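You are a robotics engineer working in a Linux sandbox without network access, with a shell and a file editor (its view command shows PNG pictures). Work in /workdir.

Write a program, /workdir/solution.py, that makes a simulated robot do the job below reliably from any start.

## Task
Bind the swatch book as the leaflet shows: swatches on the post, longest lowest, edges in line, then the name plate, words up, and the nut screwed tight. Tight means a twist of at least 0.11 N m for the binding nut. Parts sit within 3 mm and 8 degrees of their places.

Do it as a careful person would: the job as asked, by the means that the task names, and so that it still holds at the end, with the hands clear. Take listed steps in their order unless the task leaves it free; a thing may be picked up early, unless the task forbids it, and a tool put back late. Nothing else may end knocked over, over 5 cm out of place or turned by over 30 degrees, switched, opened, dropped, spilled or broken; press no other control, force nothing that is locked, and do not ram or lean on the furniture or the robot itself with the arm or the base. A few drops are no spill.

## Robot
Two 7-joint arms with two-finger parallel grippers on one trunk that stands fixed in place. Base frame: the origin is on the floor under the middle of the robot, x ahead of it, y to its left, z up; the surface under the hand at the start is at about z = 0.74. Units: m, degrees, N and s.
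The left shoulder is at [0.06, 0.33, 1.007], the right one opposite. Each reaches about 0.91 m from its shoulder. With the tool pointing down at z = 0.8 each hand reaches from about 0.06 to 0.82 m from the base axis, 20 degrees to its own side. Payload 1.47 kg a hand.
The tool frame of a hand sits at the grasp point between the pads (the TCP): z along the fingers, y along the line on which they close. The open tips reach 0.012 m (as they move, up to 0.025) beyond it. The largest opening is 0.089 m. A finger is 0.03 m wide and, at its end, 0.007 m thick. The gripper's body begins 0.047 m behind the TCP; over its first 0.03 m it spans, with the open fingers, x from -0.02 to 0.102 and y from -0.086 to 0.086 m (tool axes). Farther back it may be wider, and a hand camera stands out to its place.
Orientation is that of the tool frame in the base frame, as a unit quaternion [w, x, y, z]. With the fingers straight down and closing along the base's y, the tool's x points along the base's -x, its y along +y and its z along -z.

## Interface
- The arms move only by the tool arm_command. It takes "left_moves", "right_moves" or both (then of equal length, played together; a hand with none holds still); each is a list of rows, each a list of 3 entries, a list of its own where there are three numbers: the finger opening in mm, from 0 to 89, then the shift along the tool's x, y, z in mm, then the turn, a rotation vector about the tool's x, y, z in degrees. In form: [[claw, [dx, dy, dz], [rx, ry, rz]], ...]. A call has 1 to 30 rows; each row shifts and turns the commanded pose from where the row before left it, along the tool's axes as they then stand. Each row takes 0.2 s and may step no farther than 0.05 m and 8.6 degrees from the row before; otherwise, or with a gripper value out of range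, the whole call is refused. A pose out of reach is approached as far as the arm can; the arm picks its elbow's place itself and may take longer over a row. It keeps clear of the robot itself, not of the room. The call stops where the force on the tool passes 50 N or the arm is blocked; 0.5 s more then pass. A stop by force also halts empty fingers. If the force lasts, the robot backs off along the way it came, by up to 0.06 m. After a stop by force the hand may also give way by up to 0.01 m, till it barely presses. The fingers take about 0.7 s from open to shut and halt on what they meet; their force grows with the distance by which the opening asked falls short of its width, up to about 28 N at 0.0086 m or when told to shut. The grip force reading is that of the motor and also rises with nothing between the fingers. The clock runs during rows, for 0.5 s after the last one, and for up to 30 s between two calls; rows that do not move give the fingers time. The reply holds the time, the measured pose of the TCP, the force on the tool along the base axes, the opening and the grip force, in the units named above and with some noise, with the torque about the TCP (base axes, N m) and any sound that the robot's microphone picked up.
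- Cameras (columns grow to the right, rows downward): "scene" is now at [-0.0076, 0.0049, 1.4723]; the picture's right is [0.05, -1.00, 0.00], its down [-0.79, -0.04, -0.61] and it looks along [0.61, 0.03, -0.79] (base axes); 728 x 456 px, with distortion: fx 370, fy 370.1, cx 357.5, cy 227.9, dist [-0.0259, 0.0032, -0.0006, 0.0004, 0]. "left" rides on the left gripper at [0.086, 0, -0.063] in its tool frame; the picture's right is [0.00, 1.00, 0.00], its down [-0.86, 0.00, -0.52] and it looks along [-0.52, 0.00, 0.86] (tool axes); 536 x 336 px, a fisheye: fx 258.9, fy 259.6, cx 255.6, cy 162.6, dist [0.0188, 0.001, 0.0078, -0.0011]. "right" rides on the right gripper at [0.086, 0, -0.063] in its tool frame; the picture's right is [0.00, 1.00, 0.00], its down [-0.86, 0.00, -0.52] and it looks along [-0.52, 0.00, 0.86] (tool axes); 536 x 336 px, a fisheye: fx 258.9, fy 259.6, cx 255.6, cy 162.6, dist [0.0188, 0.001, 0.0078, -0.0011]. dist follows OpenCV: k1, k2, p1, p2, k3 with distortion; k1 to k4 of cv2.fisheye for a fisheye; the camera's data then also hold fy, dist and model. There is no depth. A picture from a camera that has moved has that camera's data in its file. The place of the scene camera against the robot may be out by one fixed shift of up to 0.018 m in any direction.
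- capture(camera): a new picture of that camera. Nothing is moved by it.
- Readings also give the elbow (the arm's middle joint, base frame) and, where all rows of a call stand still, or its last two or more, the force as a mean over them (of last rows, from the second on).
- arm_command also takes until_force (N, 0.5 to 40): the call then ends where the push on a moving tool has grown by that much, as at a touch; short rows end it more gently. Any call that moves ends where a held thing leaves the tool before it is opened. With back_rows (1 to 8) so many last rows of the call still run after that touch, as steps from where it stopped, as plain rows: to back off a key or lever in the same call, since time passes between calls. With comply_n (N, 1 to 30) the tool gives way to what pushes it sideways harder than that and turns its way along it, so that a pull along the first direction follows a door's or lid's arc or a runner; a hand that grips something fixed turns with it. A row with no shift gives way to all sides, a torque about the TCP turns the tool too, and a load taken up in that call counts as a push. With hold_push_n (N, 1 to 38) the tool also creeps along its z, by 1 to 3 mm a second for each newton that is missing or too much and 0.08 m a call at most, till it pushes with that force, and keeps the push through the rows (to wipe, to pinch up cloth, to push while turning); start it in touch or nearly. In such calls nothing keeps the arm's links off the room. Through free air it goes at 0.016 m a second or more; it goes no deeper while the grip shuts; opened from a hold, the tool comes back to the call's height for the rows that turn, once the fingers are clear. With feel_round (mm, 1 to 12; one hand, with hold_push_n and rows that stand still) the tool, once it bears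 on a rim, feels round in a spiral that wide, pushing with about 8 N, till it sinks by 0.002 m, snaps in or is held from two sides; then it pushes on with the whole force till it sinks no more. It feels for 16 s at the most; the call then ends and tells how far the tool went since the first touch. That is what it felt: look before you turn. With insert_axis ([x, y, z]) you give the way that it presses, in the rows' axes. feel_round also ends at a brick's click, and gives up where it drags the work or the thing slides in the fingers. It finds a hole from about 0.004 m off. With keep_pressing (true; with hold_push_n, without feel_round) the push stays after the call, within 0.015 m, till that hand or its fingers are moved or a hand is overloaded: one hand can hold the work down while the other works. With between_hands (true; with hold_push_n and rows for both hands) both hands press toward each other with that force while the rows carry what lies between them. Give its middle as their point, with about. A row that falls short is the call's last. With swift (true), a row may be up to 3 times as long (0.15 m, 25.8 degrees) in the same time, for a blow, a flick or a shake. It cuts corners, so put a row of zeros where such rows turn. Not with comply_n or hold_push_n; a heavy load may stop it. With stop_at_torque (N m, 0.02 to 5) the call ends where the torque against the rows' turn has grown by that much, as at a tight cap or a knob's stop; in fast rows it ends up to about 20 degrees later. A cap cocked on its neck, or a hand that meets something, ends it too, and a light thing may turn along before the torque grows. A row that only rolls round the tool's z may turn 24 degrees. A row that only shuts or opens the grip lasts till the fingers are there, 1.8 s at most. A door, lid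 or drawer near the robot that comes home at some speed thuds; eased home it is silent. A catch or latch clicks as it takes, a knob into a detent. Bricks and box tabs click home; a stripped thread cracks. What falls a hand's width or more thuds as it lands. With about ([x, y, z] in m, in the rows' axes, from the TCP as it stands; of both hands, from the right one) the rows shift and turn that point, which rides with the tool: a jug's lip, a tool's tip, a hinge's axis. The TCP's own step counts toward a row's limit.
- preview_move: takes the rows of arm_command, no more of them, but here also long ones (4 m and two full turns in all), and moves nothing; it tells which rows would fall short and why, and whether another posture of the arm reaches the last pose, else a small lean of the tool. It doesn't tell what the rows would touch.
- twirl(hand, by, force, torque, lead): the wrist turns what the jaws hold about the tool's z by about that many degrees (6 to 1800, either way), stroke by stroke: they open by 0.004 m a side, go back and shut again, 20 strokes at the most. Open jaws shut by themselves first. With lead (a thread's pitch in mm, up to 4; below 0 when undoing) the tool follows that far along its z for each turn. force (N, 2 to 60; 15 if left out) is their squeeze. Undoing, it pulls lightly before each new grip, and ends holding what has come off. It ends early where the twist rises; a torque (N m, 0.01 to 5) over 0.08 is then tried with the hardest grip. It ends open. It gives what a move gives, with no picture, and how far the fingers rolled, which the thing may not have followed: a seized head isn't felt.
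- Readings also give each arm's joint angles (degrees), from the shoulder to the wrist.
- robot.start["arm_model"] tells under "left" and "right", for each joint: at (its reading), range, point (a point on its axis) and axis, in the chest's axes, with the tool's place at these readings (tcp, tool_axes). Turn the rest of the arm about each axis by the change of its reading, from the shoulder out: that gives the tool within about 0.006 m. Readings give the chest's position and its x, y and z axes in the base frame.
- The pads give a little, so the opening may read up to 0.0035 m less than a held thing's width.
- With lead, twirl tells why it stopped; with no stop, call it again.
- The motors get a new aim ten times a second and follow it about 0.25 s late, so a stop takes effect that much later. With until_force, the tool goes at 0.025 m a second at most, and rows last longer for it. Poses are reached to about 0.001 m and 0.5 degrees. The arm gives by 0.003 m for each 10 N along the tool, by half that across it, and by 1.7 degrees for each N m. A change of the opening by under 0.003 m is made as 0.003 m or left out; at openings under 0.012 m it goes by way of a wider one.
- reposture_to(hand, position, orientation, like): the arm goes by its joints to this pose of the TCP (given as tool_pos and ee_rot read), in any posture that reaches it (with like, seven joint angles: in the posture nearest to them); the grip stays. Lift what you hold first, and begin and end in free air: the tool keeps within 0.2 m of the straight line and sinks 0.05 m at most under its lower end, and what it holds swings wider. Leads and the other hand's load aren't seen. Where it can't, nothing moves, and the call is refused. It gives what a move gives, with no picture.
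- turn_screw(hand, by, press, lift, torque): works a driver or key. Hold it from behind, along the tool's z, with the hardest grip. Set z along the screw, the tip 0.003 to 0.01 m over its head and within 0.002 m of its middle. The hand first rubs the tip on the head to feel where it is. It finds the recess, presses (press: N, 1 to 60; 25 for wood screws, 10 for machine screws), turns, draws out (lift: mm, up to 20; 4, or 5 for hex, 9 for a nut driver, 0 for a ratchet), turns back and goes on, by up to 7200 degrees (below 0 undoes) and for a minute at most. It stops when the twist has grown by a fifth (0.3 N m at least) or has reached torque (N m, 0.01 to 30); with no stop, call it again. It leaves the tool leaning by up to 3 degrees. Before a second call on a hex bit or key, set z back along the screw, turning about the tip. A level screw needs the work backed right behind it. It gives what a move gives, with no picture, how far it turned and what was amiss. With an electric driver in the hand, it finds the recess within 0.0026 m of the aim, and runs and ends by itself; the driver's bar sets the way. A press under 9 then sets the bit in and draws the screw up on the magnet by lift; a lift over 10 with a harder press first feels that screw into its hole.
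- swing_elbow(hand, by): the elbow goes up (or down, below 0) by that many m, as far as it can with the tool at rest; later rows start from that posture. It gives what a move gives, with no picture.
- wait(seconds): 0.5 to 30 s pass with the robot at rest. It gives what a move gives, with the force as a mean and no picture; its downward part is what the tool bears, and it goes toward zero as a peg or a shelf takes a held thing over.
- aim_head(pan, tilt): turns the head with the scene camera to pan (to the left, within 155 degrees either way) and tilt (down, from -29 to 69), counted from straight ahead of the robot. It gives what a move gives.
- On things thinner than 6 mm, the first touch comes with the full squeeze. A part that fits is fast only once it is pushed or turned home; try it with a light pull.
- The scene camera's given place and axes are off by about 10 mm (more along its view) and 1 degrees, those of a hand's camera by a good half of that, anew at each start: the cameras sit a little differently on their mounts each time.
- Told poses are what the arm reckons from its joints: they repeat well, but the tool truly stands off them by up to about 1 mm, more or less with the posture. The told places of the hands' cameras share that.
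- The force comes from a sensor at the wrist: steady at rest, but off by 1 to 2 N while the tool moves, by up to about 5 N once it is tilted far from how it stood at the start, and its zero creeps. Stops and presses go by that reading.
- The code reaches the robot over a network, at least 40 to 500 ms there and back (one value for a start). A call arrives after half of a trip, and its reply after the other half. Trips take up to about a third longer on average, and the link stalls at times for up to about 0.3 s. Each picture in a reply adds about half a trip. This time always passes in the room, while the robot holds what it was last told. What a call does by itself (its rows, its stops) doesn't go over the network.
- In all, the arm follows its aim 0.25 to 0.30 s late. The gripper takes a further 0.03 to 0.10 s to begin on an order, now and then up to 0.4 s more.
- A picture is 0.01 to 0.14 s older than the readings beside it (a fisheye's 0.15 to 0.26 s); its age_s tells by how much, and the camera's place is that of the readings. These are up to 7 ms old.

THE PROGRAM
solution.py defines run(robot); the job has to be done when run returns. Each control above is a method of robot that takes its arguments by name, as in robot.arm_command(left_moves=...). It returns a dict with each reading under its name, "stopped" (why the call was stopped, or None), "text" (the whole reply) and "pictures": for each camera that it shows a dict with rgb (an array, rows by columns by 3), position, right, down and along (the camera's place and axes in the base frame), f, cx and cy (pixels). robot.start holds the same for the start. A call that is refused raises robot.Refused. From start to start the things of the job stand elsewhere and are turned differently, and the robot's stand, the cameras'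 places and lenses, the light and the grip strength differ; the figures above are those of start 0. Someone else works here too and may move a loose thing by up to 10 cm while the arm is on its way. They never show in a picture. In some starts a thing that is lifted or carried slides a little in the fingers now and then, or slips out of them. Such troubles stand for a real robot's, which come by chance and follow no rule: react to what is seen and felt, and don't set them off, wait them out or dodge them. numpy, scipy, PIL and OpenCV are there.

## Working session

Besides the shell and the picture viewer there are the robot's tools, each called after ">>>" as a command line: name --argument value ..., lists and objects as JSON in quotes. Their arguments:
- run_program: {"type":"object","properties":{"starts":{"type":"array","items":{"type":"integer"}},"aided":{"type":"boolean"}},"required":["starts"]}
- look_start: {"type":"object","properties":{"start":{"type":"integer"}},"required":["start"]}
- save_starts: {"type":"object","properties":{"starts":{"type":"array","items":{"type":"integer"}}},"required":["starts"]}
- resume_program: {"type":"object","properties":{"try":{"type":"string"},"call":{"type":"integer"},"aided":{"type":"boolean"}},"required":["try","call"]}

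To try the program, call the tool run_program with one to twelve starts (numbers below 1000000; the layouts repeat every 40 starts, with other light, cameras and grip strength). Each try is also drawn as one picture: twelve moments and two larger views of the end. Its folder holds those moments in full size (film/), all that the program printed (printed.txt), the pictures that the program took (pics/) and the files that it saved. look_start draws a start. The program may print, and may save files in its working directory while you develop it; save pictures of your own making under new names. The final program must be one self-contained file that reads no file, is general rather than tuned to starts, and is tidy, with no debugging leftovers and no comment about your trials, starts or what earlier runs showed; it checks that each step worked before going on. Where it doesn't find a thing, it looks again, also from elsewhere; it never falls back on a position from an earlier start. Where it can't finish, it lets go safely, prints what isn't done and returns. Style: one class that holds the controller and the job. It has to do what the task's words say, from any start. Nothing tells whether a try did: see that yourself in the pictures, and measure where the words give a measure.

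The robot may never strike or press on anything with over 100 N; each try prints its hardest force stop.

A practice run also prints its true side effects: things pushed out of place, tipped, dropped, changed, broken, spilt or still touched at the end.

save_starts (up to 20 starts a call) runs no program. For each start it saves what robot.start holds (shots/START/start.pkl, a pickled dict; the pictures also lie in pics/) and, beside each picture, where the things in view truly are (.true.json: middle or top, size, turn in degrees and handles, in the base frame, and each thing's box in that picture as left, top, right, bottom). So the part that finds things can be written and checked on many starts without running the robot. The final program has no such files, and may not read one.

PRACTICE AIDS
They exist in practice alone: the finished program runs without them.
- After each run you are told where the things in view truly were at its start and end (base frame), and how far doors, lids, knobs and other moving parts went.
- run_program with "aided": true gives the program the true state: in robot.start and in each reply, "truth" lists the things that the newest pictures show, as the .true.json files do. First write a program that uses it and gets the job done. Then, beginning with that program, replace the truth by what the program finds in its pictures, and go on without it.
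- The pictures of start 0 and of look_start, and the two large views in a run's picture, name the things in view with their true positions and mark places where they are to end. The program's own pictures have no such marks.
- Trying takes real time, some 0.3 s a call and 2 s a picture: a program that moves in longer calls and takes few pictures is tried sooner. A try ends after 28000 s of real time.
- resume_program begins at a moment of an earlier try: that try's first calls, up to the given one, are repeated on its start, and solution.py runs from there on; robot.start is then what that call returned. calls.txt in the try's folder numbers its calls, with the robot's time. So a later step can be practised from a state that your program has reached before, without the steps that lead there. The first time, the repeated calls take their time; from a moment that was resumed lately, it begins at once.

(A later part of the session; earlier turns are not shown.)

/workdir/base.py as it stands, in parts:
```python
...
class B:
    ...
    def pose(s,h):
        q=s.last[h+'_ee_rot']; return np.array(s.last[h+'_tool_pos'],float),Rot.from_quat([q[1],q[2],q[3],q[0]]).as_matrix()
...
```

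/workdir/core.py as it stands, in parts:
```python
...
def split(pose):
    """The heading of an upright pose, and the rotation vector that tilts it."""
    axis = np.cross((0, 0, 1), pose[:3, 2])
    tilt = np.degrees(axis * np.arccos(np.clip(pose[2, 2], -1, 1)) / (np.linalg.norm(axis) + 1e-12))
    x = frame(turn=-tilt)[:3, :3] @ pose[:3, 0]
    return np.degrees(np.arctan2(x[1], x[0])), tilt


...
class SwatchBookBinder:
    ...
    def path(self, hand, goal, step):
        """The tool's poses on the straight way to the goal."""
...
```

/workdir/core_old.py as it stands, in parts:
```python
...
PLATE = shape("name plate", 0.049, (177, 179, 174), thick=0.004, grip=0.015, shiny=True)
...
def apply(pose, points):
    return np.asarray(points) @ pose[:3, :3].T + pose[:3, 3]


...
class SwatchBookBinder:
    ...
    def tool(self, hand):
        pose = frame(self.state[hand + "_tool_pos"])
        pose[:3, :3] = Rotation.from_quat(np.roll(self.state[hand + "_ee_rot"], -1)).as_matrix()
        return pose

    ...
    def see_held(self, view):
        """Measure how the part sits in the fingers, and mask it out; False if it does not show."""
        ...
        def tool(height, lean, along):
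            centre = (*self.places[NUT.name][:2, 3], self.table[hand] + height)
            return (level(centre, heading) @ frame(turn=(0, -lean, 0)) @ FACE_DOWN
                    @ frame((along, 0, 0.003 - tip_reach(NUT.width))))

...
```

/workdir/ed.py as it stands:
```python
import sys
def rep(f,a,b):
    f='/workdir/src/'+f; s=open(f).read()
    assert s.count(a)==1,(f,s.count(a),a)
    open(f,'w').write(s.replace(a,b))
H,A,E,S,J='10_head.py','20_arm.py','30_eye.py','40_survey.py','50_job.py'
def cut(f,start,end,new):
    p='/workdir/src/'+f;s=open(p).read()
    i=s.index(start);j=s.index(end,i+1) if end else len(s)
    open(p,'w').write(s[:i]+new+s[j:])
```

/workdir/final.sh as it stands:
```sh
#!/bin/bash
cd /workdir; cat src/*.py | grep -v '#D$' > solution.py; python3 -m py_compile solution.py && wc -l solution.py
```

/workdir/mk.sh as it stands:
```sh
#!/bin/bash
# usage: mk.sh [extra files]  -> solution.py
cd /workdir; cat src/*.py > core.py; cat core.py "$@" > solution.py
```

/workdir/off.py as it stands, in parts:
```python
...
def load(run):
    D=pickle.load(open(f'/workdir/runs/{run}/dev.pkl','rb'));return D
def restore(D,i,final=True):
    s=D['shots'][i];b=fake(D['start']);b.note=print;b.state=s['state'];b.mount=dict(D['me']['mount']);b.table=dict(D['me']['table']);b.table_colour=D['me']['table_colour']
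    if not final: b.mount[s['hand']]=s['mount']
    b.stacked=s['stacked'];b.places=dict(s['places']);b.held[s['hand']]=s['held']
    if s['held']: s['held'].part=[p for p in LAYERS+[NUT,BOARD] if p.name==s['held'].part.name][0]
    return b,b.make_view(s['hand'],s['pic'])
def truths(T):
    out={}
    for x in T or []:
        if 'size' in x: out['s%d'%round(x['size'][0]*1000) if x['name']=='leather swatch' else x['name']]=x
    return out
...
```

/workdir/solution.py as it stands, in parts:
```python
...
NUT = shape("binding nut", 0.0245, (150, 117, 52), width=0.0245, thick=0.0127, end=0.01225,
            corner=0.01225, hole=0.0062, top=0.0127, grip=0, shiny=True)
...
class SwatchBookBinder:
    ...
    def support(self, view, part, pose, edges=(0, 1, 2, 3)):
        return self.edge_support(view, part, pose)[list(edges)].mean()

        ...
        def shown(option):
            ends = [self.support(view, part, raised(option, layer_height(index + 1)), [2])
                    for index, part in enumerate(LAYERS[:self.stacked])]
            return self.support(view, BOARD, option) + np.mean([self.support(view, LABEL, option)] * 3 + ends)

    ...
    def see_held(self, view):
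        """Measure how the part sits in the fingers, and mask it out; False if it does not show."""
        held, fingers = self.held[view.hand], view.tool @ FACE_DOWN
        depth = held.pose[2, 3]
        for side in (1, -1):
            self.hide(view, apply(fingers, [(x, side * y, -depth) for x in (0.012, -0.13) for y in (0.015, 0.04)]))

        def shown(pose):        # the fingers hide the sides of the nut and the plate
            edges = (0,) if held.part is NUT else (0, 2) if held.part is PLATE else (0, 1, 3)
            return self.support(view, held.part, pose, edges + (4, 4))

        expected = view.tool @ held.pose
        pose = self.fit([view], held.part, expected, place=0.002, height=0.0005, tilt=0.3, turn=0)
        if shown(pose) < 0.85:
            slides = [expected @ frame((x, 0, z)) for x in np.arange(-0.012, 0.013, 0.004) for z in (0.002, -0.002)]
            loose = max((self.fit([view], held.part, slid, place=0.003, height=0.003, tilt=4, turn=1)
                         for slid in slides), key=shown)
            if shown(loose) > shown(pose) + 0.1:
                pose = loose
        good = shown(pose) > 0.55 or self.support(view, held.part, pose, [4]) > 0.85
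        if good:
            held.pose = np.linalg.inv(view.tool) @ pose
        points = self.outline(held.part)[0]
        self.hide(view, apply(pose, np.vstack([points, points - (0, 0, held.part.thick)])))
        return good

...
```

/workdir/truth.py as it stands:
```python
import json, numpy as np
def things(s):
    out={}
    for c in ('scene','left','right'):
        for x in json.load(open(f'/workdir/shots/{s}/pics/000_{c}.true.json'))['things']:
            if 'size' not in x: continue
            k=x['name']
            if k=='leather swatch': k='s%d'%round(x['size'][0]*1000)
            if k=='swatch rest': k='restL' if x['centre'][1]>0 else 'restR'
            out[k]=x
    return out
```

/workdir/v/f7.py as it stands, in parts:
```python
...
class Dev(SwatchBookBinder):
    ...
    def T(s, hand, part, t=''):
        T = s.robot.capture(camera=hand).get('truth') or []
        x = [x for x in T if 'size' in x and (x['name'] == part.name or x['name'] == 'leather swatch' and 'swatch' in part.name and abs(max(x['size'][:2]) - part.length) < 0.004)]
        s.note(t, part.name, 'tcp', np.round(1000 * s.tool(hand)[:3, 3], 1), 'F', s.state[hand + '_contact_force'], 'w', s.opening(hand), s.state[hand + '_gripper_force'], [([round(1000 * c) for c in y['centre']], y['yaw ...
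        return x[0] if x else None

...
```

```bash
cd /workdir && export OMP_NUM_THREADS=1 OPENBLAS_NUM_THREADS=1; ./mk.sh; cat > t_held3.py <<'E'
from off import *
import core_old
for run in ('032_start52','033_start52','032_start50'):
    D=load(run)
    for i,s in enumerate(D['shots']):
        if not s['tag'].endswith('thread') or not s['held'] or s['held'].part.name!='name plate': continue
        b,v=restore(D,i);N=[];b.note=lambda *a:N.append(a);h=b.held[v.hand];p0=h.pose.copy();f=v.free.copy()
        ok=b.see_held(v);new=h.pose.copy();n=list(N)
        h.pose=p0;v.free=f;core_old.PLATE=PLATE;core_old.SwatchBookBinder.see_held(b,v)
        t=truths(s['truth'])['name plate'];c=np.array(t['centre'])
        e=lambda p:np.round(1000*v.tool[:3,:3].T@(apply(v.tool@p,(PLATE.end-PLATE.length/2,0,-0.002))-c),1)
        print(run,i,'start',e(p0),'new',e(new),'old',e(h.pose),t['tilt'],n[0][2],[np.round(x,2) for x in n[1][1:3]] if len(n)>1 else '')
E
python3 t_held3.py; grep -E "THREAD|through" runs/032_start52/dev.txt runs/033_start52/dev.txt | cut -c1-110 | awk '$2!="through" || $3<3'; ./final.sh
```

```text
032_start52 40 start [-0.3 -0.2  2.3] new [-0.3 -0.1  2.2] old [-0.3 -0.1  2.2] 0 [0.96 0.33 0.3  0.   1.  ] [np.float32(0.81), np.float32(0.86)]
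033_start52 41 start [ 0.8 -0.1  0.8] new [0.4 0.5 0.9] old [0.4 0.5 0.9] 1 [1.   0.   0.18 0.06 1.  ] [np.float32(0.8), np.float32(0.85)]
033_start52 42 start [0.5 0.5 0.8] new [-1.2  0.5  4.4] old [0.3 0.5 0.9] 1 [1.   0.   0.13 0.33 1.  ] [np.float32(0.78), np.float32(0.9)]
033_start52 43 start [0.8 0.6 0.9] new [-0.9  0.5  4.5] old [0.7 0.5 1. ] 1 [1.   0.   0.17 0.17 1.  ] [np.float32(0.79), np.float32(0.92)]
033_start52 44 start [0.5 0.5 0.9] new [0.5 0.5 1.1] old [0.5 0.5 1.1] 1 [1.   0.   0.14 0.25 1.  ] [np.float32(0.78), np.float32(0.82)]
033_start52 47 start [-0.2 -0.6  2.4] new [-0.7  0.9  4.1] old [-0.9  0.8  2.4] 1 [0.9  0.33 0.21 0.   1.  ] [np.float32(0.78), np.float32(0.93)]
033_start52 48 start [-1.1  1.   2.9] new [-1.   1.   2.9] old [-1.   1.   2.9] 1 [0.89 0.33 0.39 0.   1.  ] [np.float32(0.82), np.float32(0.86)]
033_start52 49 start [-0.8  0.3  2.5] new [-0.9  0.2  2.4] old [-0.9  0.2  2.4] 1 [0.96 0.33 0.34 0.   1.  ] [np.float32(0.83), np.float32(0.92)]
032_start50 39 start [-0.8 -0.1  1. ] new [-0.9  0.7  0.8] old [ 0.2  0.7 -0.4] 2 [1.   0.33 0.63 0.   1.  ] 
runs/032_start52/dev.txt:326 through 1.4235 [0.31 0.24 1.48] [-0.2, 0.1, -0.1]
runs/033_start52/dev.txt:224 through 0.3685 [ 0.5  -0.39  2.53] [0.0, 0.8, -0.3]
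runs/033_start52/dev.txt:443 through 1.0514 [0.11 0.5  1.85] [0.0, 0.2, -0.1]
runs/033_start52/dev.txt:483 through -1.3563 [ 0.41 -0.15  5.36] [0.2, -0.3, 0.4]
runs/033_start52/dev.txt:492 through -0.5872 [0.25 0.55 4.59] [0.2, 0.0, 0.5]
runs/033_start52/dev.txt:501 through -1.1879 [0.54 0.13 5.19] [0.2, -0.1, 0.5]
runs/033_start52/dev.txt:511 through -0.5722 [0.32 0.66 4.57] [-0.1, 0.0, -0.2]
runs/033_start52/dev.txt:511 THREAD FAILED name plate 0.05
runs/033_start52/dev.txt:548 through 2.0369 [ 0.14 -0.22  1.96] [0.1, 0.1, -0.4]
runs/033_start52/dev.txt:556 through 1.7497 [0.2  0.09 2.25] [0.1, 0.1, -0.7]
1535 solution.py
```

```bash
cd /workdir && python3 - <<'E'
from ed import *
rep(J,"""        def shown(pose):        # the fingers hide the sides of the nut and the plate
            edges = (0,) if held.part is NUT else (0, 2) if held.part is PLATE else (0, 1, 3)
            return self.support(view, held.part, pose, edges + (4, 4))
""","""        def shown(pose):
            return self.support(view, held.part, pose, (0, 4, 4) if held.part is NUT else (0, 1, 3, 4, 4))
""")
rep(J,"""self.support(view, held.part, pose, [4]) > 0.85
""","""self.support(view, held.part, pose, [4]) > 0.75
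""")
E
rm core_old.py; ./final.sh; diff solution.py v/final_043.py; cp solution.py v/final_047.py; cp -r src v/src_047
```

```text
1534 solution.py
42c42
< POST = Record(top=0.044, pitch=0.001, colour=np.array((190, 150, 60.0)), glare=np.array((255, 250, 170.0)))
---
> POST = Record(top=0.044, pitch=0.001, colour=np.array((190, 150, 60.0)))
718,719c718
<         face = cv2.blur(rgb, (17, 17))
<         brass = self.likeness(face, POST.colour, 0.25, 1.0) + self.likeness(face, POST.glare, 0.17, 0.2)
---
>         brass = self.likeness(cv2.blur(rgb, (17, 17)), POST.colour, hue=0.25, light=1.0)
722c721
<         return points[best] if merit[best] > 5 else None
---
>         return points[best] if merit[best] > 6 else None
1218c1217
<         good = shown(pose) > 0.55 or self.support(view, held.part, pose, [4]) > 0.75
---
>         good = shown(pose) > 0.55
```

>>> run_program --starts '[210,216,217,219,220,221,222,223,224,225,226,227]'

```text
start 210: the program ran to its end; ended at 678 s after 406 calls; force stops 0; side effects: none; picture: runs/047_start210/film.png
truly, at the start (base frame, m): back board middle [0.658, -0.06, 0.762], turned -78.0 degrees; leather swatch middle [0.71, -0.287, 0.758], turned -82.0 degrees; leather swatch middle [0.593, 0.156, 0.758], turned -99.0 degrees; leather swatch middle [0.556, -0.31, 0.758], turned -82.0 degrees; leather swatch middle [0.748, 0.131, 0.758], turned -99.0 degrees; leather swatch middle [0.516, 0.168, 0.758], turned -99.0 degrees; leather swatch middle [0.787, -0.276, 0.758], turned -82.0 degrees; leather swatch middle [0.67, 0.144, 0.758], turned -99.0 degrees; leather swatch middle [0.633, -0.298, 0.758], turned -82.0 degrees; name plate middle [0.521, -0.122, 0.758], turned -111.0 degrees;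 binding nut middle [0.529, 0.01, 0.746], turned 40.0 degrees; swatch rest middle [0.632, 0.15, 0.748], turned -99.0 degrees; swatch rest middle [0.672, -0.293, 0.748], turned -82.0 degrees; plate block middle [0.521, -0.122, 0.748], turned -111.0 degrees; brown mailer left inner wall middle [0.64, -0.491, 0.741], turned to 0.0 degrees (shut 90.0, open 0.0); brown mailer left wall top middle [0.64, -0.525, 0.741], turned to 0.0 degrees (shut 90.0, open 0.0)
truly, at the end (base frame, m): back board middle [0.621, -0.05, 0.762], turned -78.0 degrees; leather swatch middle [0.619, -0.041, 0.746], turned -78.0 degrees; leather swatch middle [0.618, -0.034, 0.749], turned -77.0 degrees; leather swatch middle [0.616, -0.028, 0.752], turned -77.0 degrees; leather swatch middle [0.615, -0.022, 0.755], turned -77.0 degrees; leather swatch middle [0.613, -0.015, 0.758], turned -78.0 degrees; leather swatch middle [0.612, -0.009, 0.761], turned -77.0 degrees; leather swatch middle [0.61, -0.003, 0.764], turned -78.0 degrees; leather swatch middle [0.609, 0.003, 0.767], turned -78.0 degrees; name plate middle [0.607, 0.011, 0.771], turned -78.0 degrees; binding nut middle [0.606, 0.019, 0.779], turned 40.0 degrees; brown mailer left front ear middle [0.556, -0.571, 0.741], turned to -0.0 degrees (shut 90.0, open 0.0); brown mailer left inner wall middle [0.64, -0.491, 0.741], turned to 0.0 degrees (shut 90.0, open 0.0); pronged buckle middle [0.66, 0.52, 0.762], turned -2.0 degrees; brown mailer left wall top middle [0.64, -0.525, 0.741], turned to 0.0 degrees (shut 90.0, open 0.0); brown mailer left outer wall middle [0.64, -0.56, 0.741], turned to -0.0 degrees (shut 90.0, open 0.0)
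truly, parts that move: brown mailer left inner wall turns from 90 (shut) to 0 (open) degrees: 0 at the start, 0 to 0 on the way, 0 at the end; brown mailer left wall top turns from 90 (shut) to 0 (open) degrees: 0 at the start, 0 to 0 on the way, 0 at the end; brown mailer left front ear turns from 90 (shut) to 0 (open) degrees: -0 at the start, -0 to -0 on the way, -0 at the end; brown mailer left outer wall turns from 90 (shut) to 0 (open) degrees: -0 at the start, -0 to -0 on the way, -0 at the end
The book is bound; the nut bore a twist of 0.20 N m.

start 216: the program ran to its end; ended at 661 s after 393 calls; force stops 0; side effects: none; picture: runs/047_start216/film.png
truly, at the start (base frame, m): back board middle [0.688, -0.055, 0.762], turned -142.0 degrees; leather swatch middle [0.662, -0.294, 0.758], turned -81.0 degrees; leather swatch middle [0.544, 0.134, 0.758], turned -95.0 degrees; leather swatch middle [0.508, -0.318, 0.758], turned -81.0 degrees; leather swatch middle [0.7, 0.122, 0.758], turned -95.0 degrees; leather swatch middle [0.466, 0.141, 0.758], turned -95.0 degrees; leather swatch middle [0.739, -0.281, 0.758], turned -81.0 degrees; leather swatch middle [0.622, 0.128, 0.758], turned -95.0 degrees; leather swatch middle [0.585, -0.306, 0.758], turned -81.0 degrees; name plate middle [0.506, -0.067, 0.758], turned -113.0 degrees; binding nut middle [0.41, -0.266, 0.746], turned -149.0 degrees; swatch rest middle [0.583, 0.131, 0.748], turned -95.0 degrees; plate block middle [0.506, -0.067, 0.748], turned -113.0 degrees; swatch rest middle [0.623, -0.3, 0.748], turned -81.0 degrees; brown mailer left inner wall middle [0.59, -0.491, 0.741], turned to 0.0 degrees (shut 90.0, open 0.0); brown mailer left wall top middle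 [0.59, -0.525, 0.741], turned to 0.0 degrees (shut 90.0, open 0.0)
truly, at the end (base frame, m): back board middle [0.603, -0.069, 0.762], turned -112.0 degrees; leather swatch middle [0.607, -0.06, 0.746], turned -111.0 degrees; leather swatch middle [0.61, -0.054, 0.749], turned -111.0 degrees; leather swatch middle [0.612, -0.048, 0.752], turned -111.0 degrees; leather swatch middle [0.614, -0.043, 0.755], turned -111.0 degrees; leather swatch middle [0.617, -0.036, 0.758], turned -111.0 degrees; leather swatch middle [0.619, -0.031, 0.761], turned -111.0 degrees; leather swatch middle [0.621, -0.025, 0.764], turned -111.0 degrees; leather swatch middle [0.624, -0.018, 0.767], turned -111.0 degrees; name plate middle [0.627, -0.011, 0.771], turned -111.0 degrees; binding nut middle [0.629, -0.004, 0.779], turned 166.0 degrees; brown mailer left front ear middle [0.506, -0.571, 0.741], turned to -0.0 degrees (shut 90.0, open 0.0); brown mailer left inner wall middle [0.59, -0.491, 0.741], turned to 0.0 degrees (shut 90.0, open 0.0); pronged buckle middle [0.61, 0.52, 0.762], turned -2.0 degrees; brown mailer left wall top middle [0.59, -0.525, 0.741], turned to 0.0 degrees (shut 90.0, open 0.0); brown mailer left outer wall middle [0.59, -0.56, 0.741], turned to -0.0 degrees (shut 90.0, open 0.0)
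truly, parts that move: brown mailer left inner wall turns from 90 (shut) to 0 (open) degrees: 0 at the start, 0 to 0 on the way, 0 at the end; brown mailer left wall top turns from 90 (shut) to 0 (open) degrees: 0 at the start, 0 to 0 on the way, 0 at the end; brown mailer left front ear turns from 90 (shut) to 0 (open) degrees: -0 at the start, -0 to -0 on the way, -0 at the end; brown mailer left outer wall turns from 90 (shut) to 0 (open) degrees: -0 at the start, -0 to -0 on the way, -0 at the end; brown mailer front wall turns from 90 (shut) to 0 (open) degrees: 0 at the start, 0 to 0 on the way, 0 at the end
The book is bound; the nut bore a twist of 0.21 N m.

start 217: the program ran to its end; ended at 838 s after 417 calls; force stops 0; side effects: none; picture: runs/047_start217/film.png
truly, at the start (base frame, m): back board middle [0.605, -0.103, 0.762], turned 22.0 degrees; leather swatch middle [0.602, -0.267, 0.758], turned -91.0 degrees; leather swatch middle [0.507, 0.127, 0.758], turned -86.0 degrees; leather swatch middle [0.446, -0.265, 0.758], turned -91.0 degrees; leather swatch middle [0.663, 0.137, 0.758], turned -86.0 degrees; leather swatch middle [0.43, 0.121, 0.758], turned -86.0 degrees; leather swatch middle [0.68, -0.268, 0.758], turned -91.0 degrees; leather swatch middle [0.585, 0.132, 0.758], turned -86.0 degrees; leather swatch middle [0.524, -0.266, 0.758], turned -91.0 degrees; name plate middle [0.456, -0.027, 0.758], turned -119.0 degrees; binding nut middle [0.472, -0.124, 0.746], turned 52.0 degrees; swatch rest middle [0.563, -0.267, 0.748], turned -91.0 degrees; brown mailer left inner wall middle [0.54, -0.491, 0.741], turned to 0.0 degrees (shut 90.0, open 0.0); brown mailer left wall top middle [0.54, -0.525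, 0.741], turned to 0.0 degrees (shut 90.0, open 0.0); brown mailer left front ear middle [0.456, -0.571, 0.741], turned to -0.0 degrees (shut 90.0, open 0.0); brown mailer left outer wall middle [0.54, -0.56, 0.741], turned to -0.0 degrees (shut 90.0, open 0.0)
truly, at the end (base frame, m): back board middle [0.571, -0.067, 0.762], turned 58.0 degrees; leather swatch middle [0.567, -0.075, 0.746], turned 57.0 degrees; leather swatch middle [0.563, -0.08, 0.749], turned 58.0 degrees; leather swatch middle [0.56, -0.086, 0.752], turned 58.0 degrees; leather swatch middle [0.556, -0.091, 0.755], turned 58.0 degrees; leather swatch middle [0.553, -0.097, 0.758], turned 58.0 degrees; leather swatch middle [0.549, -0.102, 0.761], turned 58.0 degrees; leather swatch middle [0.546, -0.108, 0.764], turned 57.0 degrees; leather swatch middle [0.542, -0.113, 0.767], turned 57.0 degrees; name plate middle [0.539, -0.119, 0.771], turned 57.0 degrees; binding nut middle [0.534, -0.126, 0.779], turned -5.0 degrees; pronged buckle middle [0.56, 0.52, 0.762], turned -2.0 degrees; brown mailer left inner wall middle [0.54, -0.491, 0.741], turned to 0.0 degrees (shut 90.0, open 0.0); brown mailer left wall top middle [0.54, -0.525, 0.741], turned to 0.0 degrees (shut 90.0, open 0.0); brown mailer left front ear middle [0.456, -0.571, 0.741], turned to -0.0 degrees (shut 90.0, open 0.0); pronged buckle middle [0.56, 0.58, 0.762], turned 2.0 degrees
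truly, parts that move: brown mailer left inner wall turns from 90 (shut) to 0 (open) degrees: 0 at the start, 0 to 0 on the way, 0 at the end; brown mailer left wall top turns from 90 (shut) to 0 (open) degrees: 0 at the start, 0 to 0 on the way, 0 at the end; brown mailer left front ear turns from 90 (shut) to 0 (open) degrees: -0 at the start, -0 to -0 on the way, -0 at the end; brown mailer left outer wall turns from 90 (shut) to 0 (open) degrees: -0 at the start, -0 to -0 on the way, -0 at the end
The book is bound; the nut bore a twist of 0.22 N m.

start 219: the program ran to its end; ended at 860 s after 422 calls; force stops 0; side effects: none; picture: runs/047_start219/film.png
truly, at the start (base frame, m): back board middle [0.64, -0.005, 0.762], turned -90.0 degrees; leather swatch middle [0.629, -0.237, 0.758], turned -66.0 degrees; leather swatch middle [0.577, 0.182, 0.758], turned -87.0 degrees; leather swatch middle [0.486, -0.301, 0.758], turned -66.0 degrees; leather swatch middle [0.733, 0.19, 0.758], turned -87.0 degrees; leather swatch middle [0.499, 0.179, 0.758], turned -87.0 degrees; leather swatch middle [0.7, -0.205, 0.758], turned -66.0 degrees; leather swatch middle [0.655, 0.186, 0.758], turned -87.0 degrees; leather swatch middle [0.558, -0.269, 0.758], turned -66.0 degrees; name plate middle [0.478, -0.002, 0.758], turned -70.0 degrees; binding nut middle [0.733, 0.046, 0.746], turned 121.0 degrees; plate block middle [0.478, -0.002, 0.748], turned -70.0 degrees; swatch rest middle [0.616, 0.184, 0.748], turned -87.0 degrees; swatch rest middle [0.593, -0.253, 0.748], turned -66.0 degrees; brown mailer left inner wall middle [0.59, -0.441, 0.741], turned to 0.0 degrees (shut 90.0, open 0.0); brown mailer left wall top middle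 [0.59, -0.475, 0.741], turned to 0.0 degrees (shut 90.0, open 0.0)
truly, at the end (base frame, m): back board middle [0.593, -0.039, 0.762], turned -91.0 degrees; leather swatch middle [0.592, -0.03, 0.746], turned -90.0 degrees; leather swatch middle [0.592, -0.024, 0.749], turned -91.0 degrees; leather swatch middle [0.593, -0.018, 0.752], turned -90.0 degrees; leather swatch middle [0.593, -0.011, 0.755], turned -91.0 degrees; leather swatch middle [0.593, -0.004, 0.758], turned -91.0 degrees; leather swatch middle [0.593, 0.002, 0.761], turned -91.0 degrees; leather swatch middle [0.593, 0.009, 0.764], turned -91.0 degrees; leather swatch middle [0.593, 0.015, 0.767], turned -91.0 degrees; name plate middle [0.593, 0.022, 0.771], turned -91.0 degrees; binding nut middle [0.593, 0.031, 0.779], turned 44.0 degrees; brown mailer left front ear middle [0.506, -0.521, 0.741], turned to -0.0 degrees (shut 90.0, open 0.0); brown mailer left wall top middle [0.59, -0.475, 0.741], turned to 0.0 degrees (shut 90.0, open 0.0); brown mailer left inner wall middle [0.59, -0.441, 0.741], turned to 0.0 degrees (shut 90.0, open 0.0); brown mailer left outer wall middle [0.59, -0.51, 0.741], turned to -0.0 degrees (shut 90.0, open 0.0); pronged buckle middle [0.61, 0.57, 0.762], turned -2.0 degrees
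truly, parts that move: brown mailer left inner wall turns from 90 (shut) to 0 (open) degrees: 0 at the start, 0 to 0 on the way, 0 at the end; brown mailer left wall top turns from 90 (shut) to 0 (open) degrees: 0 at the start, 0 to 0 on the way, 0 at the end; brown mailer left front ear turns from 90 (shut) to 0 (open) degrees: -0 at the start, -0 to -0 on the way, -0 at the end; brown mailer left outer wall turns from 90 (shut) to 0 (open) degrees: -0 at the start, -0 to -0 on the way, -0 at the end; brown mailer front wall turns from 90 (shut) to 0 (open) degrees: 0 at the start, 0 to 0 on the way, 0 at the end
The book is bound; the nut bore a twist of 0.17 N m.

start 220: the program ran to its end; ended at 661 s after 383 calls; force stops 0; side effects: none; picture: runs/047_start220/film.png
truly, at the start (base frame, m): back board middle [0.571, 0.038, 0.762], turned -100.0 degrees; leather swatch middle [0.608, -0.153, 0.758], turned -88.0 degrees; leather swatch middle [0.54, 0.25, 0.758], turned -95.0 degrees; leather swatch middle [0.452, -0.158, 0.758], turned -88.0 degrees; leather swatch middle [0.695, 0.237, 0.758], turned -95.0 degrees; leather swatch middle [0.462, 0.257, 0.758], turned -95.0 degrees; leather swatch middle [0.686, -0.15, 0.758], turned -88.0 degrees; leather swatch middle [0.617, 0.244, 0.758], turned -95.0 degrees; leather swatch middle [0.53, -0.155, 0.758], turned -88.0 degrees; name plate middle [0.475, 0.056, 0.758], turned -101.0 degrees; binding nut middle [0.405, 0.036, 0.746], turned -113.0 degrees; swatch rest middle [0.579, 0.247, 0.748], turned -95.0 degrees; swatch rest middle [0.569, -0.154, 0.748], turned -88.0 degrees; plate block middle [0.475, 0.056, 0.748], turned -101.0 degrees; brown mailer left inner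 wall middle [0.54, -0.391, 0.741], turned to 0.0 degrees (shut 90.0, open 0.0); pronged buckle middle [0.56, 0.62, 0.762], turned -2.0 degrees
truly, at the end (base frame, m): back board middle [0.569, 0.043, 0.762], turned -102.0 degrees; leather swatch middle [0.571, 0.052, 0.746], turned -102.0 degrees; leather swatch middle [0.572, 0.058, 0.749], turned -102.0 degrees; leather swatch middle [0.573, 0.065, 0.752], turned -102.0 degrees; leather swatch middle [0.575, 0.071, 0.755], turned -102.0 degrees; leather swatch middle [0.576, 0.077, 0.758], turned -101.0 degrees; leather swatch middle [0.577, 0.084, 0.761], turned -101.0 degrees; leather swatch middle [0.579, 0.09, 0.764], turned -102.0 degrees; leather swatch middle [0.58, 0.096, 0.767], turned -102.0 degrees; name plate middle [0.581, 0.103, 0.771], turned -102.0 degrees; binding nut middle [0.583, 0.112, 0.779], turned -116.0 degrees; brown mailer left front ear middle [0.456, -0.471, 0.741], turned to -0.0 degrees (shut 90.0, open 0.0); brown mailer left outer wall middle [0.54, -0.46, 0.741], turned to -0.0 degrees (shut 90.0, open 0.0); brown mailer left wall top middle [0.54, -0.425, 0.741], turned to 0.0 degrees (shut 90.0, open 0.0); brown mailer left inner wall middle [0.54, -0.391, 0.741], turned to 0.0 degrees (shut 90.0, open 0.0); brown mailer front wall middle [0.455, -0.58, 0.741], turned to 0.0 degrees (shut 90.0, open 0.0)
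truly, parts that move: brown mailer left inner wall turns from 90 (shut) to 0 (open) degrees: 0 at the start, 0 to 0 on the way, 0 at the end; brown mailer left wall top turns from 90 (shut) to 0 (open) degrees: 0 at the start, 0 to 0 on the way, 0 at the end; brown mailer left front ear turns from 90 (shut) to 0 (open) degrees: -0 at the start, -0 to -0 on the way, -0 at the end; brown mailer left outer wall turns from 90 (shut) to 0 (open) degrees: -0 at the start, -0 to -0 on the way, -0 at the end; brown mailer front wall turns from 90 (shut) to 0 (open) degrees: 0 at the start, 0 to 0 on the way, 0 at the end
The book is bound; the nut bore a twist of 0.20 N m.

start 221: the program ran to its end; ended at 853 s after 457 calls; force stops 0; side effects: none; picture: runs/047_start221/film.png
truly, at the start (base frame, m): back board middle [0.606, 0.077, 0.762], turned -11.0 degrees; leather swatch middle [0.605, -0.189, 0.758], turned -80.0 degrees; leather swatch middle [0.52, 0.24, 0.758], turned -95.0 degrees; leather swatch middle [0.451, -0.216, 0.758], turned -80.0 degrees; leather swatch middle [0.675, 0.225, 0.758], turned -95.0 degrees; leather swatch middle [0.442, 0.247, 0.758], turned -95.0 degrees; leather swatch middle [0.682, -0.176, 0.758], turned -80.0 degrees; leather swatch middle [0.597, 0.233, 0.758], turned -95.0 degrees; leather swatch middle [0.528, -0.202, 0.758], turned -80.0 degrees; name plate middle [0.43, -0.028, 0.758], turned -85.0 degrees; binding nut middle [0.54, -0.009, 0.746], turned 155.0 degrees; swatch rest middle [0.559, 0.236, 0.748], turned -95.0 degrees; plate block middle [0.43, -0.028, 0.748], turned -85.0 degrees; swatch rest middle [0.567, -0.196, 0.748], turned -80.0 degrees; brown mailer left inner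 wall middle [0.54, -0.391, 0.741], turned to 0.0 degrees (shut 90.0, open 0.0); brown mailer left wall top middle [0.54, -0.425, 0.741], turned to 0.0 degrees (shut 90.0, open 0.0)
truly, at the end (base frame, m): back board middle [0.603, 0.081, 0.762], turned -11.0 degrees; leather swatch middle [0.594, 0.082, 0.746], turned -11.0 degrees; leather swatch middle [0.588, 0.083, 0.749], turned -11.0 degrees; leather swatch middle [0.581, 0.085, 0.752], turned -11.0 degrees; leather swatch middle [0.575, 0.086, 0.755], turned -11.0 degrees; leather swatch middle [0.569, 0.087, 0.758], turned -11.0 degrees; leather swatch middle [0.562, 0.089, 0.761], turned -11.0 degrees; leather swatch middle [0.556, 0.09, 0.764], turned -11.0 degrees; leather swatch middle [0.549, 0.091, 0.767], turned -11.0 degrees; name plate middle [0.542, 0.092, 0.771], turned -11.0 degrees; binding nut middle [0.535, 0.094, 0.779], turned 150.0 degrees; brown mailer left front ear middle [0.456, -0.471, 0.741], turned to -0.0 degrees (shut 90.0, open 0.0); brown mailer left outer wall middle [0.54, -0.46, 0.741], turned to -0.0 degrees (shut 90.0, open 0.0); brown mailer left wall top middle [0.54, -0.425, 0.741], turned to 0.0 degrees (shut 90.0, open 0.0); brown mailer left inner wall middle [0.54, -0.391, 0.741], turned to 0.0 degrees (shut 90.0, open 0.0); brown mailer front wall middle [0.455, -0.58, 0.741], turned to 0.0 degrees (shut 90.0, open 0.0)
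truly, parts that move: brown mailer left inner wall turns from 90 (shut) to 0 (open) degrees: 0 at the start, 0 to 0 on the way, 0 at the end; brown mailer left wall top turns from 90 (shut) to 0 (open) degrees: 0 at the start, 0 to 0 on the way, 0 at the end; brown mailer left front ear turns from 90 (shut) to 0 (open) degrees: -0 at the start, -0 to -0 on the way, -0 at the end; brown mailer left outer wall turns from 90 (shut) to 0 (open) degrees: -0 at the start, -0 to -0 on the way, -0 at the end; brown mailer front wall turns from 90 (shut) to 0 (open) degrees: 0 at the start, 0 to 0 on the way, 0 at the end
The book is bound; the nut bore a twist of 0.20 N m.

start 222: the program ran to its end; ended at 826 s after 452 calls; force stops 0; side effects: none; picture: runs/047_start222/film.png
truly, at the start (base frame, m): back board middle [0.648, -0.097, 0.762], turned -87.0 degrees; leather swatch middle [0.662, -0.296, 0.758], turned -85.0 degrees; leather swatch middle [0.542, 0.142, 0.758], turned -92.0 degrees; leather swatch middle [0.507, -0.31, 0.758], turned -85.0 degrees; leather swatch middle [0.698, 0.138, 0.758], turned -92.0 degrees; leather swatch middle [0.464, 0.145, 0.758], turned -92.0 degrees; leather swatch middle [0.74, -0.289, 0.758], turned -85.0 degrees; leather swatch middle [0.62, 0.14, 0.758], turned -92.0 degrees; leather swatch middle [0.585, -0.303, 0.758], turned -85.0 degrees; name plate middle [0.566, -0.007, 0.758], turned -87.0 degrees; binding nut middle [0.748, 0.009, 0.746], turned 2.0 degrees; swatch rest middle [0.581, 0.141, 0.748], turned -92.0 degrees; plate block middle [0.566, -0.007, 0.748], turned -87.0 degrees; swatch rest middle [0.623, -0.299, 0.748], turned -85.0 degrees
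truly, at the end (base frame, m): back board middle [0.555, -0.097, 0.762], turned -7.0 degrees; leather swatch middle [0.546, -0.096, 0.746], turned -7.0 degrees; leather swatch middle [0.54, -0.095, 0.749], turned -7.0 degrees; leather swatch middle [0.533, -0.094, 0.752], turned -7.0 degrees; leather swatch middle [0.527, -0.094, 0.755], turned -8.0 degrees; leather swatch middle [0.52, -0.093, 0.758], turned -7.0 degrees; leather swatch middle [0.513, -0.092, 0.761], turned -7.0 degrees; leather swatch middle [0.507, -0.091, 0.764], turned -8.0 degrees; leather swatch middle [0.501, -0.09, 0.767], turned -8.0 degrees; name plate middle [0.494, -0.089, 0.771], turned -8.0 degrees; binding nut middle [0.486, -0.088, 0.779], turned 45.0 degrees; brown mailer left front ear middle [0.506, -0.571, 0.741], turned to -0.0 degrees (shut 90.0, open 0.0); brown mailer left inner wall middle [0.59, -0.491, 0.741], turned to 0.0 degrees (shut 90.0, open 0.0); pronged buckle middle [0.61, 0.52, 0.762], turned -2.0 degrees; brown mailer left wall top middle [0.59, -0.525, 0.741], turned to 0.0 degrees (shut 90.0, open 0.0); brown mailer left outer wall middle [0.59, -0.56, 0.741], turned to -0.0 degrees (shut 90.0, open 0.0)
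truly, parts that move: brown mailer left front ear turns from 90 (shut) to 0 (open) degrees: -0 at the start, -0 to -0 on the way, -0 at the end; brown mailer left inner wall turns from 90 (shut) to 0 (open) degrees: 0 at the start, 0 to 0 on the way, 0 at the end; brown mailer left wall top turns from 90 (shut) to 0 (open) degrees: 0 at the start, 0 to 0 on the way, 0 at the end; brown mailer left outer wall turns from 90 (shut) to 0 (open) degrees: -0 at the start, -0 to -0 on the way, -0 at the end; brown mailer front wall turns from 90 (shut) to 0 (open) degrees: 0 at the start, 0 to 0 on the way, 0 at the end
The book is bound; the nut bore a twist of 0.21 N m.

start 223: the program ran to its end; ended at 850 s after 439 calls; force stops 0; side effects: none; picture: runs/047_start223/film.png
truly, at the start (base frame, m): back board middle [0.566, -0.163, 0.762], turned 0.0 degrees; leather swatch middle [0.637, -0.321, 0.758], turned -84.0 degrees; leather swatch middle [0.579, 0.089, 0.758], turned -82.0 degrees; leather swatch middle [0.482, -0.339, 0.758], turned -84.0 degrees; leather swatch middle [0.734, 0.11, 0.758], turned -82.0 degrees; leather swatch middle [0.502, 0.078, 0.758], turned -82.0 degrees; leather swatch middle [0.714, -0.313, 0.758], turned -84.0 degrees; leather swatch middle [0.657, 0.1, 0.758], turned -82.0 degrees; leather swatch middle [0.559, -0.33, 0.758], turned -84.0 degrees; name plate middle [0.585, -0.051, 0.758], turned -92.0 degrees; binding nut middle [0.423, -0.071, 0.746], turned -174.0 degrees; swatch rest middle [0.618, 0.094, 0.748], turned -82.0 degrees; plate block middle [0.585, -0.051, 0.748], turned -92.0 degrees; swatch rest middle [0.598, -0.326, 0.748], turned -84.0 degrees; pronged buckle middle [0.61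, 0.47, 0.762], turned -2.0 degrees
truly, at the end (base frame, m): back board middle [0.544, -0.12, 0.762], turned -6.0 degrees; leather swatch middle [0.535, -0.12, 0.746], turned -6.0 degrees; leather swatch middle [0.528, -0.119, 0.749], turned -6.0 degrees; leather swatch middle [0.522, -0.118, 0.752], turned -6.0 degrees; leather swatch middle [0.515, -0.118, 0.755], turned -6.0 degrees; leather swatch middle [0.509, -0.117, 0.758], turned -6.0 degrees; leather swatch middle [0.502, -0.117, 0.761], turned -6.0 degrees; leather swatch middle [0.496, -0.116, 0.764], turned -6.0 degrees; leather swatch middle [0.49, -0.115, 0.767], turned -6.0 degrees; name plate middle [0.483, -0.115, 0.771], turned -6.0 degrees; binding nut middle [0.474, -0.113, 0.779], turned -130.0 degrees; pronged buckle middle [0.61, 0.47, 0.762], turned -2.0 degrees; pronged buckle middle [0.61, 0.53, 0.762], turned 2.0 degrees; brown mailer left inner wall middle [0.59, -0.541, 0.741], turned to 0.0 degrees (shut 90.0, open 0.0); brown mailer left front ear middle [0.506, -0.621, 0.741], turned to -0.0 degrees (shut 90.0, open 0.0); brown mailer left wall top middle [0.59, -0.575, 0.741], turned to 0.0 degrees (shut 90.0, open 0.0)
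truly, parts that move: brown mailer left inner wall turns from 90 (shut) to 0 (open) degrees: 0 at the start, 0 to 0 on the way, 0 at the end; brown mailer left front ear turns from 90 (shut) to 0 (open) degrees: -0 at the start, -0 to -0 on the way, -0 at the end; brown mailer left wall top turns from 90 (shut) to 0 (open) degrees: 0 at the start, 0 to 0 on the way, 0 at the end; brown mailer left outer wall turns from 90 (shut) to 0 (open) degrees: -0 at the start, -0 to -0 on the way, -0 at the end
The book is bound; the nut bore a twist of 0.22 N m.

start 224: the program ran to its end; ended at 784 s after 405 calls; force stops 0; side effects: none; picture: runs/047_start224/film.png
truly, at the start (base frame, m): back board middle [0.546, 0.015, 0.762], turned -18.0 degrees; leather swatch middle [0.522, -0.164, 0.758], turned -93.0 degrees; leather swatch middle [0.426, 0.266, 0.758], turned -89.0 degrees; leather swatch middle [0.367, -0.155, 0.758], turned -93.0 degrees; leather swatch middle [0.582, 0.269, 0.758], turned -89.0 degrees; leather swatch middle [0.348, 0.264, 0.758], turned -89.0 degrees; leather swatch middle [0.6, -0.168, 0.758], turned -93.0 degrees; leather swatch middle [0.504, 0.267, 0.758], turned -89.0 degrees; leather swatch middle [0.444, -0.16, 0.758], turned -93.0 degrees; name plate middle [0.387, 0.033, 0.758], turned -74.0 degrees; binding nut middle [0.642, 0.102, 0.746], turned 98.0 degrees; swatch rest middle [0.483, -0.162, 0.748], turned -93.0 degrees; swatch rest middle [0.465, 0.267, 0.748], turned -89.0 degrees; plate block middle [0.387, 0.033, 0.748], turned -74.0 degrees; brown mailer left inner wall middle [0.49, -0.391, 0.741], turned to 0.0 degrees (shut 90.0, open 0.0); brown mailer left wall top middle [0.49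, -0.425, 0.741], turned to 0.0 degrees (shut 90.0, open 0.0)
truly, at the end (base frame, m): back board middle [0.548, 0.013, 0.762], turned -18.0 degrees; leather swatch middle [0.54, 0.016, 0.746], turned -18.0 degrees; leather swatch middle [0.534, 0.018, 0.749], turned -18.0 degrees; leather swatch middle [0.528, 0.02, 0.752], turned -18.0 degrees; leather swatch middle [0.521, 0.022, 0.755], turned -18.0 degrees; leather swatch middle [0.515, 0.024, 0.758], turned -18.0 degrees; leather swatch middle [0.509, 0.026, 0.761], turned -18.0 degrees; leather swatch middle [0.503, 0.028, 0.764], turned -18.0 degrees; leather swatch middle [0.497, 0.03, 0.767], turned -18.0 degrees; name plate middle [0.49, 0.032, 0.771], turned -19.0 degrees; binding nut middle [0.482, 0.035, 0.779], turned 92.0 degrees; brown mailer left outer wall middle [0.49, -0.46, 0.741], turned to -0.0 degrees (shut 90.0, open 0.0); brown mailer left front ear middle [0.406, -0.471, 0.741], turned to -0.0 degrees (shut 90.0, open 0.0); brown mailer left wall top middle [0.49, -0.425, 0.741], turned to 0.0 degrees (shut 90.0, open 0.0); brown mailer left inner wall middle [0.49, -0.391, 0.741], turned to 0.0 degrees (shut 90.0, open 0.0); brown mailer left back ear middle [0.574, -0.471, 0.741], turned to 0.0 degrees (shut 90.0, open 0.0)
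truly, parts that move: brown mailer left inner wall turns from 90 (shut) to 0 (open) degrees: 0 at the start, 0 to 0 on the way, 0 at the end; brown mailer left wall top turns from 90 (shut) to 0 (open) degrees: 0 at the start, 0 to 0 on the way, 0 at the end; brown mailer left outer wall turns from 90 (shut) to 0 (open) degrees: -0 at the start, -0 to -0 on the way, -0 at the end; brown mailer left front ear turns from 90 (shut) to 0 (open) degrees: -0 at the start, -0 to -0 on the way, -0 at the end; brown mailer left back ear turns from 90 (shut) to 0 (open) degrees: 0 at the start, 0 to 0 on the way, 0 at the end
The book is bound; the nut bore a twist of 0.22 N m.

start 225: the program ran to its end; ended at 987 s after 490 calls; force stops 0; side effects: none; picture: runs/047_start225/film.png
truly, at the start (base frame, m): back board middle [0.654, -0.104, 0.762], turned -94.0 degrees; leather swatch middle [0.695, -0.345, 0.758], turned -82.0 degrees; leather swatch middle [0.564, 0.091, 0.758], turned -85.0 degrees; leather swatch middle [0.54, -0.368, 0.758], turned -82.0 degrees; leather swatch middle [0.72, 0.104, 0.758], turned -85.0 degrees; leather swatch middle [0.486, 0.085, 0.758], turned -85.0 degrees; leather swatch middle [0.772, -0.334, 0.758], turned -82.0 degrees; leather swatch middle [0.642, 0.097, 0.758], turned -85.0 degrees; leather swatch middle [0.617, -0.357, 0.758], turned -82.0 degrees; name plate middle [0.542, -0.124, 0.758], turned -80.0 degrees; binding nut middle [0.718, -0.104, 0.746], turned 91.0 degrees; swatch rest middle [0.656, -0.351, 0.748], turned -82.0 degrees; plate block middle [0.542, -0.124, 0.748], turned -80.0 degrees; swatch rest middle [0.603, 0.094, 0.748], turned -85.0 degrees; brown mailer left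 inner wall middle [0.64, -0.541, 0.741], turned to 0.0 degrees (shut 90.0, open 0.0); brown mailer left wall top middle [0.64, -0.575, 0.741], turned to 0.0 degrees (shut 90.0, open 0.0)
truly, at the end (base frame, m): back board middle [0.564, -0.052, 0.762], turned -173.0 degrees; leather swatch middle [0.572, -0.052, 0.746], turned -173.0 degrees; leather swatch middle [0.579, -0.051, 0.749], turned -173.0 degrees; leather swatch middle [0.586, -0.05, 0.752], turned -174.0 degrees; leather swatch middle [0.592, -0.049, 0.755], turned -173.0 degrees; leather swatch middle [0.598, -0.049, 0.758], turned -173.0 degrees; leather swatch middle [0.605, -0.048, 0.761], turned -173.0 degrees; leather swatch middle [0.611, -0.047, 0.764], turned -174.0 degrees; leather swatch middle [0.618, -0.046, 0.767], turned -174.0 degrees; name plate middle [0.626, -0.046, 0.771], turned -174.0 degrees; binding nut middle [0.634, -0.044, 0.779], turned 142.0 degrees; brown mailer left front ear middle [0.556, -0.621, 0.741], turned to -0.0 degrees (shut 90.0, open 0.0); pronged buckle middle [0.66, 0.47, 0.762], turned -2.0 degrees; pronged buckle middle [0.66, 0.53, 0.762], turned 2.0 degrees; brown mailer left inner wall middle [0.64, -0.541, 0.741], turned to 0.0 degrees (shut 90.0, open 0.0); brown mailer left wall top middle [0.64, -0.575, 0.741], turned to 0.0 degrees (shut 90.0, open 0.0)
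truly, parts that move: brown mailer left inner wall turns from 90 (shut) to 0 (open) degrees: 0 at the start, 0 to 0 on the way, 0 at the end; brown mailer left wall top turns from 90 (shut) to 0 (open) degrees: 0 at the start, 0 to 0 on the way, 0 at the end; brown mailer left front ear turns from 90 (shut) to 0 (open) degrees: -0 at the start, -0 to -0 on the way, -0 at the end; brown mailer left outer wall turns from 90 (shut) to 0 (open) degrees: -0 at the start, -0 to -0 on the way, -0 at the end
The book is bound; the nut bore a twist of 0.20 N m.

start 226: the program ran to its end; ended at 747 s after 409 calls; force stops 0; side effects: none; picture: runs/047_start226/film.png
truly, at the start (base frame, m): back board middle [0.609, 0.102, 0.762], turned -78.0 degrees; leather swatch middle [0.629, -0.144, 0.758], turned -96.0 degrees; leather swatch middle [0.556, 0.312, 0.758], turned -90.0 degrees; leather swatch middle [0.474, -0.127, 0.758], turned -96.0 degrees; leather swatch middle [0.712, 0.312, 0.758], turned -90.0 degrees; leather swatch middle [0.478, 0.312, 0.758], turned -90.0 degrees; leather swatch middle [0.707, -0.153, 0.758], turned -96.0 degrees; leather swatch middle [0.634, 0.312, 0.758], turned -90.0 degrees; leather swatch middle [0.552, -0.135, 0.758], turned -96.0 degrees; name plate middle [0.498, 0.013, 0.758], turned -77.0 degrees; binding nut middle [0.452, 0.132, 0.746], turned -30.0 degrees; swatch rest middle [0.59, -0.14, 0.748], turned -96.0 degrees; brown mailer left inner wall middle [0.59, -0.341, 0.741], turned to 0.0 degrees (shut 90.0, open 0.0); brown mailer left wall top middle [0.59, -0.375, 0.741], turned to 0.0 degrees (shut 90.0, open 0.0); plate block middle [0.498, 0.013, 0.748], turned -77.0 degrees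; brown mailer left outer wall middle [0.59, -0.41, 0.741], turned to -0.0 degrees (shut 90.0, open 0.0)
truly, at the end (base frame, m): back board middle [0.587, 0.053, 0.762], turned -70.0 degrees; leather swatch middle [0.584, 0.061, 0.746], turned -70.0 degrees; leather swatch middle [0.582, 0.067, 0.749], turned -70.0 degrees; leather swatch middle [0.58, 0.073, 0.752], turned -70.0 degrees; leather swatch middle [0.577, 0.079, 0.755], turned -70.0 degrees; leather swatch middle [0.575, 0.085, 0.758], turned -70.0 degrees; leather swatch middle [0.573, 0.092, 0.761], turned -70.0 degrees; leather swatch middle [0.571, 0.098, 0.764], turned -70.0 degrees; leather swatch middle [0.568, 0.104, 0.767], turned -70.0 degrees; name plate middle [0.566, 0.111, 0.771], turned -71.0 degrees; binding nut middle [0.563, 0.118, 0.779], turned -43.0 degrees; brown mailer left front ear middle [0.506, -0.421, 0.741], turned to -0.0 degrees (shut 90.0, open 0.0); brown mailer front wall middle [0.505, -0.53, 0.741], turned to 0.0 degrees (shut 90.0, open 0.0); brown mailer left outer wall middle [0.59, -0.41, 0.741], turned to -0.0 degrees (shut 90.0, open 0.0); brown mailer middle [0.59, -0.53, 0.741], turned -90.0 degrees; brown mailer left wall top middle [0.59, -0.375, 0.741], turned to 0.0 degrees (shut 90.0, open 0.0)
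truly, parts that move: brown mailer left inner wall turns from 90 (shut) to 0 (open) degrees: 0 at the start, 0 to 0 on the way, 0 at the end; brown mailer left wall top turns from 90 (shut) to 0 (open) degrees: 0 at the start, 0 to 0 on the way, 0 at the end; brown mailer left outer wall turns from 90 (shut) to 0 (open) degrees: -0 at the start, -0 to -0 on the way, -0 at the end; brown mailer left front ear turns from 90 (shut) to 0 (open) degrees: -0 at the start, -0 to -0 on the way, -0 at the end; brown mailer front wall turns from 90 (shut) to 0 (open) degrees: 0 at the start, 0 to 0 on the way, 0 at the end; brown mailer left back ear turns from 90 (shut) to 0 (open) degrees: 0 at the start, 0 to 0 on the way, 0 at the end
The book is bound; the nut bore a twist of 0.21 N m.

start 227: the program ran to its end; ended at 815 s after 421 calls; force stops 0; side effects: none; picture: runs/047_start227/film.png
truly, at the start (base frame, m): back board middle [0.668, -0.029, 0.762], turned 14.0 degrees; leather swatch middle [0.616, -0.219, 0.758], turned -86.0 degrees; leather swatch middle [0.585, 0.132, 0.758], turned -86.0 degrees; leather swatch middle [0.46, -0.228, 0.758], turned -86.0 degrees; leather swatch middle [0.74, 0.143, 0.758], turned -86.0 degrees; leather swatch middle [0.507, 0.127, 0.758], turned -86.0 degrees; leather swatch middle [0.693, -0.214, 0.758], turned -86.0 degrees; leather swatch middle [0.663, 0.137, 0.758], turned -86.0 degrees; leather swatch middle [0.538, -0.223, 0.758], turned -86.0 degrees; name plate middle [0.469, -0.023, 0.758], turned -68.0 degrees; binding nut middle [0.533, -0.048, 0.746], turned 81.0 degrees; swatch rest middle [0.577, -0.221, 0.748], turned -86.0 degrees; swatch rest middle [0.624, 0.135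, 0.748], turned -86.0 degrees; plate block middle [0.469, -0.023, 0.748], turned -68.0 degrees; brown mailer left inner wall middle [0.59, -0.491, 0.741], turned to 0.0 degrees (shut 90.0, open 0.0)
truly, at the end (base frame, m): back board middle [0.647, -0.005, 0.762], turned 3.0 degrees; leather swatch middle [0.638, -0.006, 0.746], turned 3.0 degrees; leather swatch middle [0.632, -0.006, 0.749], turned 3.0 degrees; leather swatch middle [0.625, -0.007, 0.752], turned 4.0 degrees; leather swatch middle [0.618, -0.007, 0.755], turned 4.0 degrees; leather swatch middle [0.612, -0.007, 0.758], turned 4.0 degrees; leather swatch middle [0.605, -0.008, 0.761], turned 4.0 degrees; leather swatch middle [0.599, -0.008, 0.764], turned 3.0 degrees; leather swatch middle [0.593, -0.009, 0.767], turned 3.0 degrees; name plate middle [0.585, -0.009, 0.771], turned 4.0 degrees; binding nut middle [0.577, -0.009, 0.779], turned 78.0 degrees; brown mailer left front ear middle [0.506, -0.571, 0.741], turned to -0.0 degrees (shut 90.0, open 0.0); brown mailer left inner wall middle [0.59, -0.491, 0.741], turned to 0.0 degrees (shut 90.0, open 0.0); pronged buckle middle [0.61, 0.52, 0.762], turned -2.0 degrees; brown mailer left wall top middle [0.59, -0.525, 0.741], turned to 0.0 degrees (shut 90.0, open 0.0); brown mailer left outer wall middle [0.59, -0.56, 0.741], turned to -0.0 degrees (shut 90.0, open 0.0)
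truly, parts that move: brown mailer left inner wall turns from 90 (shut) to 0 (open) degrees: 0 at the start, 0 to 0 on the way, 0 at the end; brown mailer left front ear turns from 90 (shut) to 0 (open) degrees: -0 at the start, -0 to -0 on the way, -0 at the end; brown mailer left wall top turns from 90 (shut) to 0 (open) degrees: 0 at the start, 0 to 0 on the way, 0 at the end; brown mailer left outer wall turns from 90 (shut) to 0 (open) degrees: -0 at the start, -0 to -0 on the way, -0 at the end; brown mailer front wall turns from 90 (shut) to 0 (open) degrees: 0 at the start, 0 to 0 on the way, 0 at the end
The book is bound; the nut bore a twist of 0.20 N m.
```

```bash
cd /workdir; cat > ends.py <<'E'
import cv2,glob,numpy as np,os,sys
ims=[]
for d in sorted(glob.glob(f'/workdir/runs/{sys.argv[1]}_start*')):
    fs=sorted(glob.glob(d+'/pics/*.png'),key=lambda p:int(os.path.basename(p).split('_')[0]))
    print(d[-3:],len(fs)-3,end='; ')
    im=cv2.imread(fs[-1])[10:230,185:325]; im=cv2.resize(im,None,fx=1.3,fy=1.3,interpolation=cv2.INTER_CUBIC)
    cv2.putText(im,d[-3:],(3,16),0,.5,(0,255,255),2);ims.append(im)
cv2.imwrite('/workdir/v/ends.png',np.vstack([np.hstack(ims[:6]),np.hstack(ims[6:])]))
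E
python3 ends.py 047
```

```text
210 49; 216 49; 217 49; 219 50; 220 47; 221 52; 222 51; 223 49; 224 47; 225 73; 226 50; 227 49; 
```

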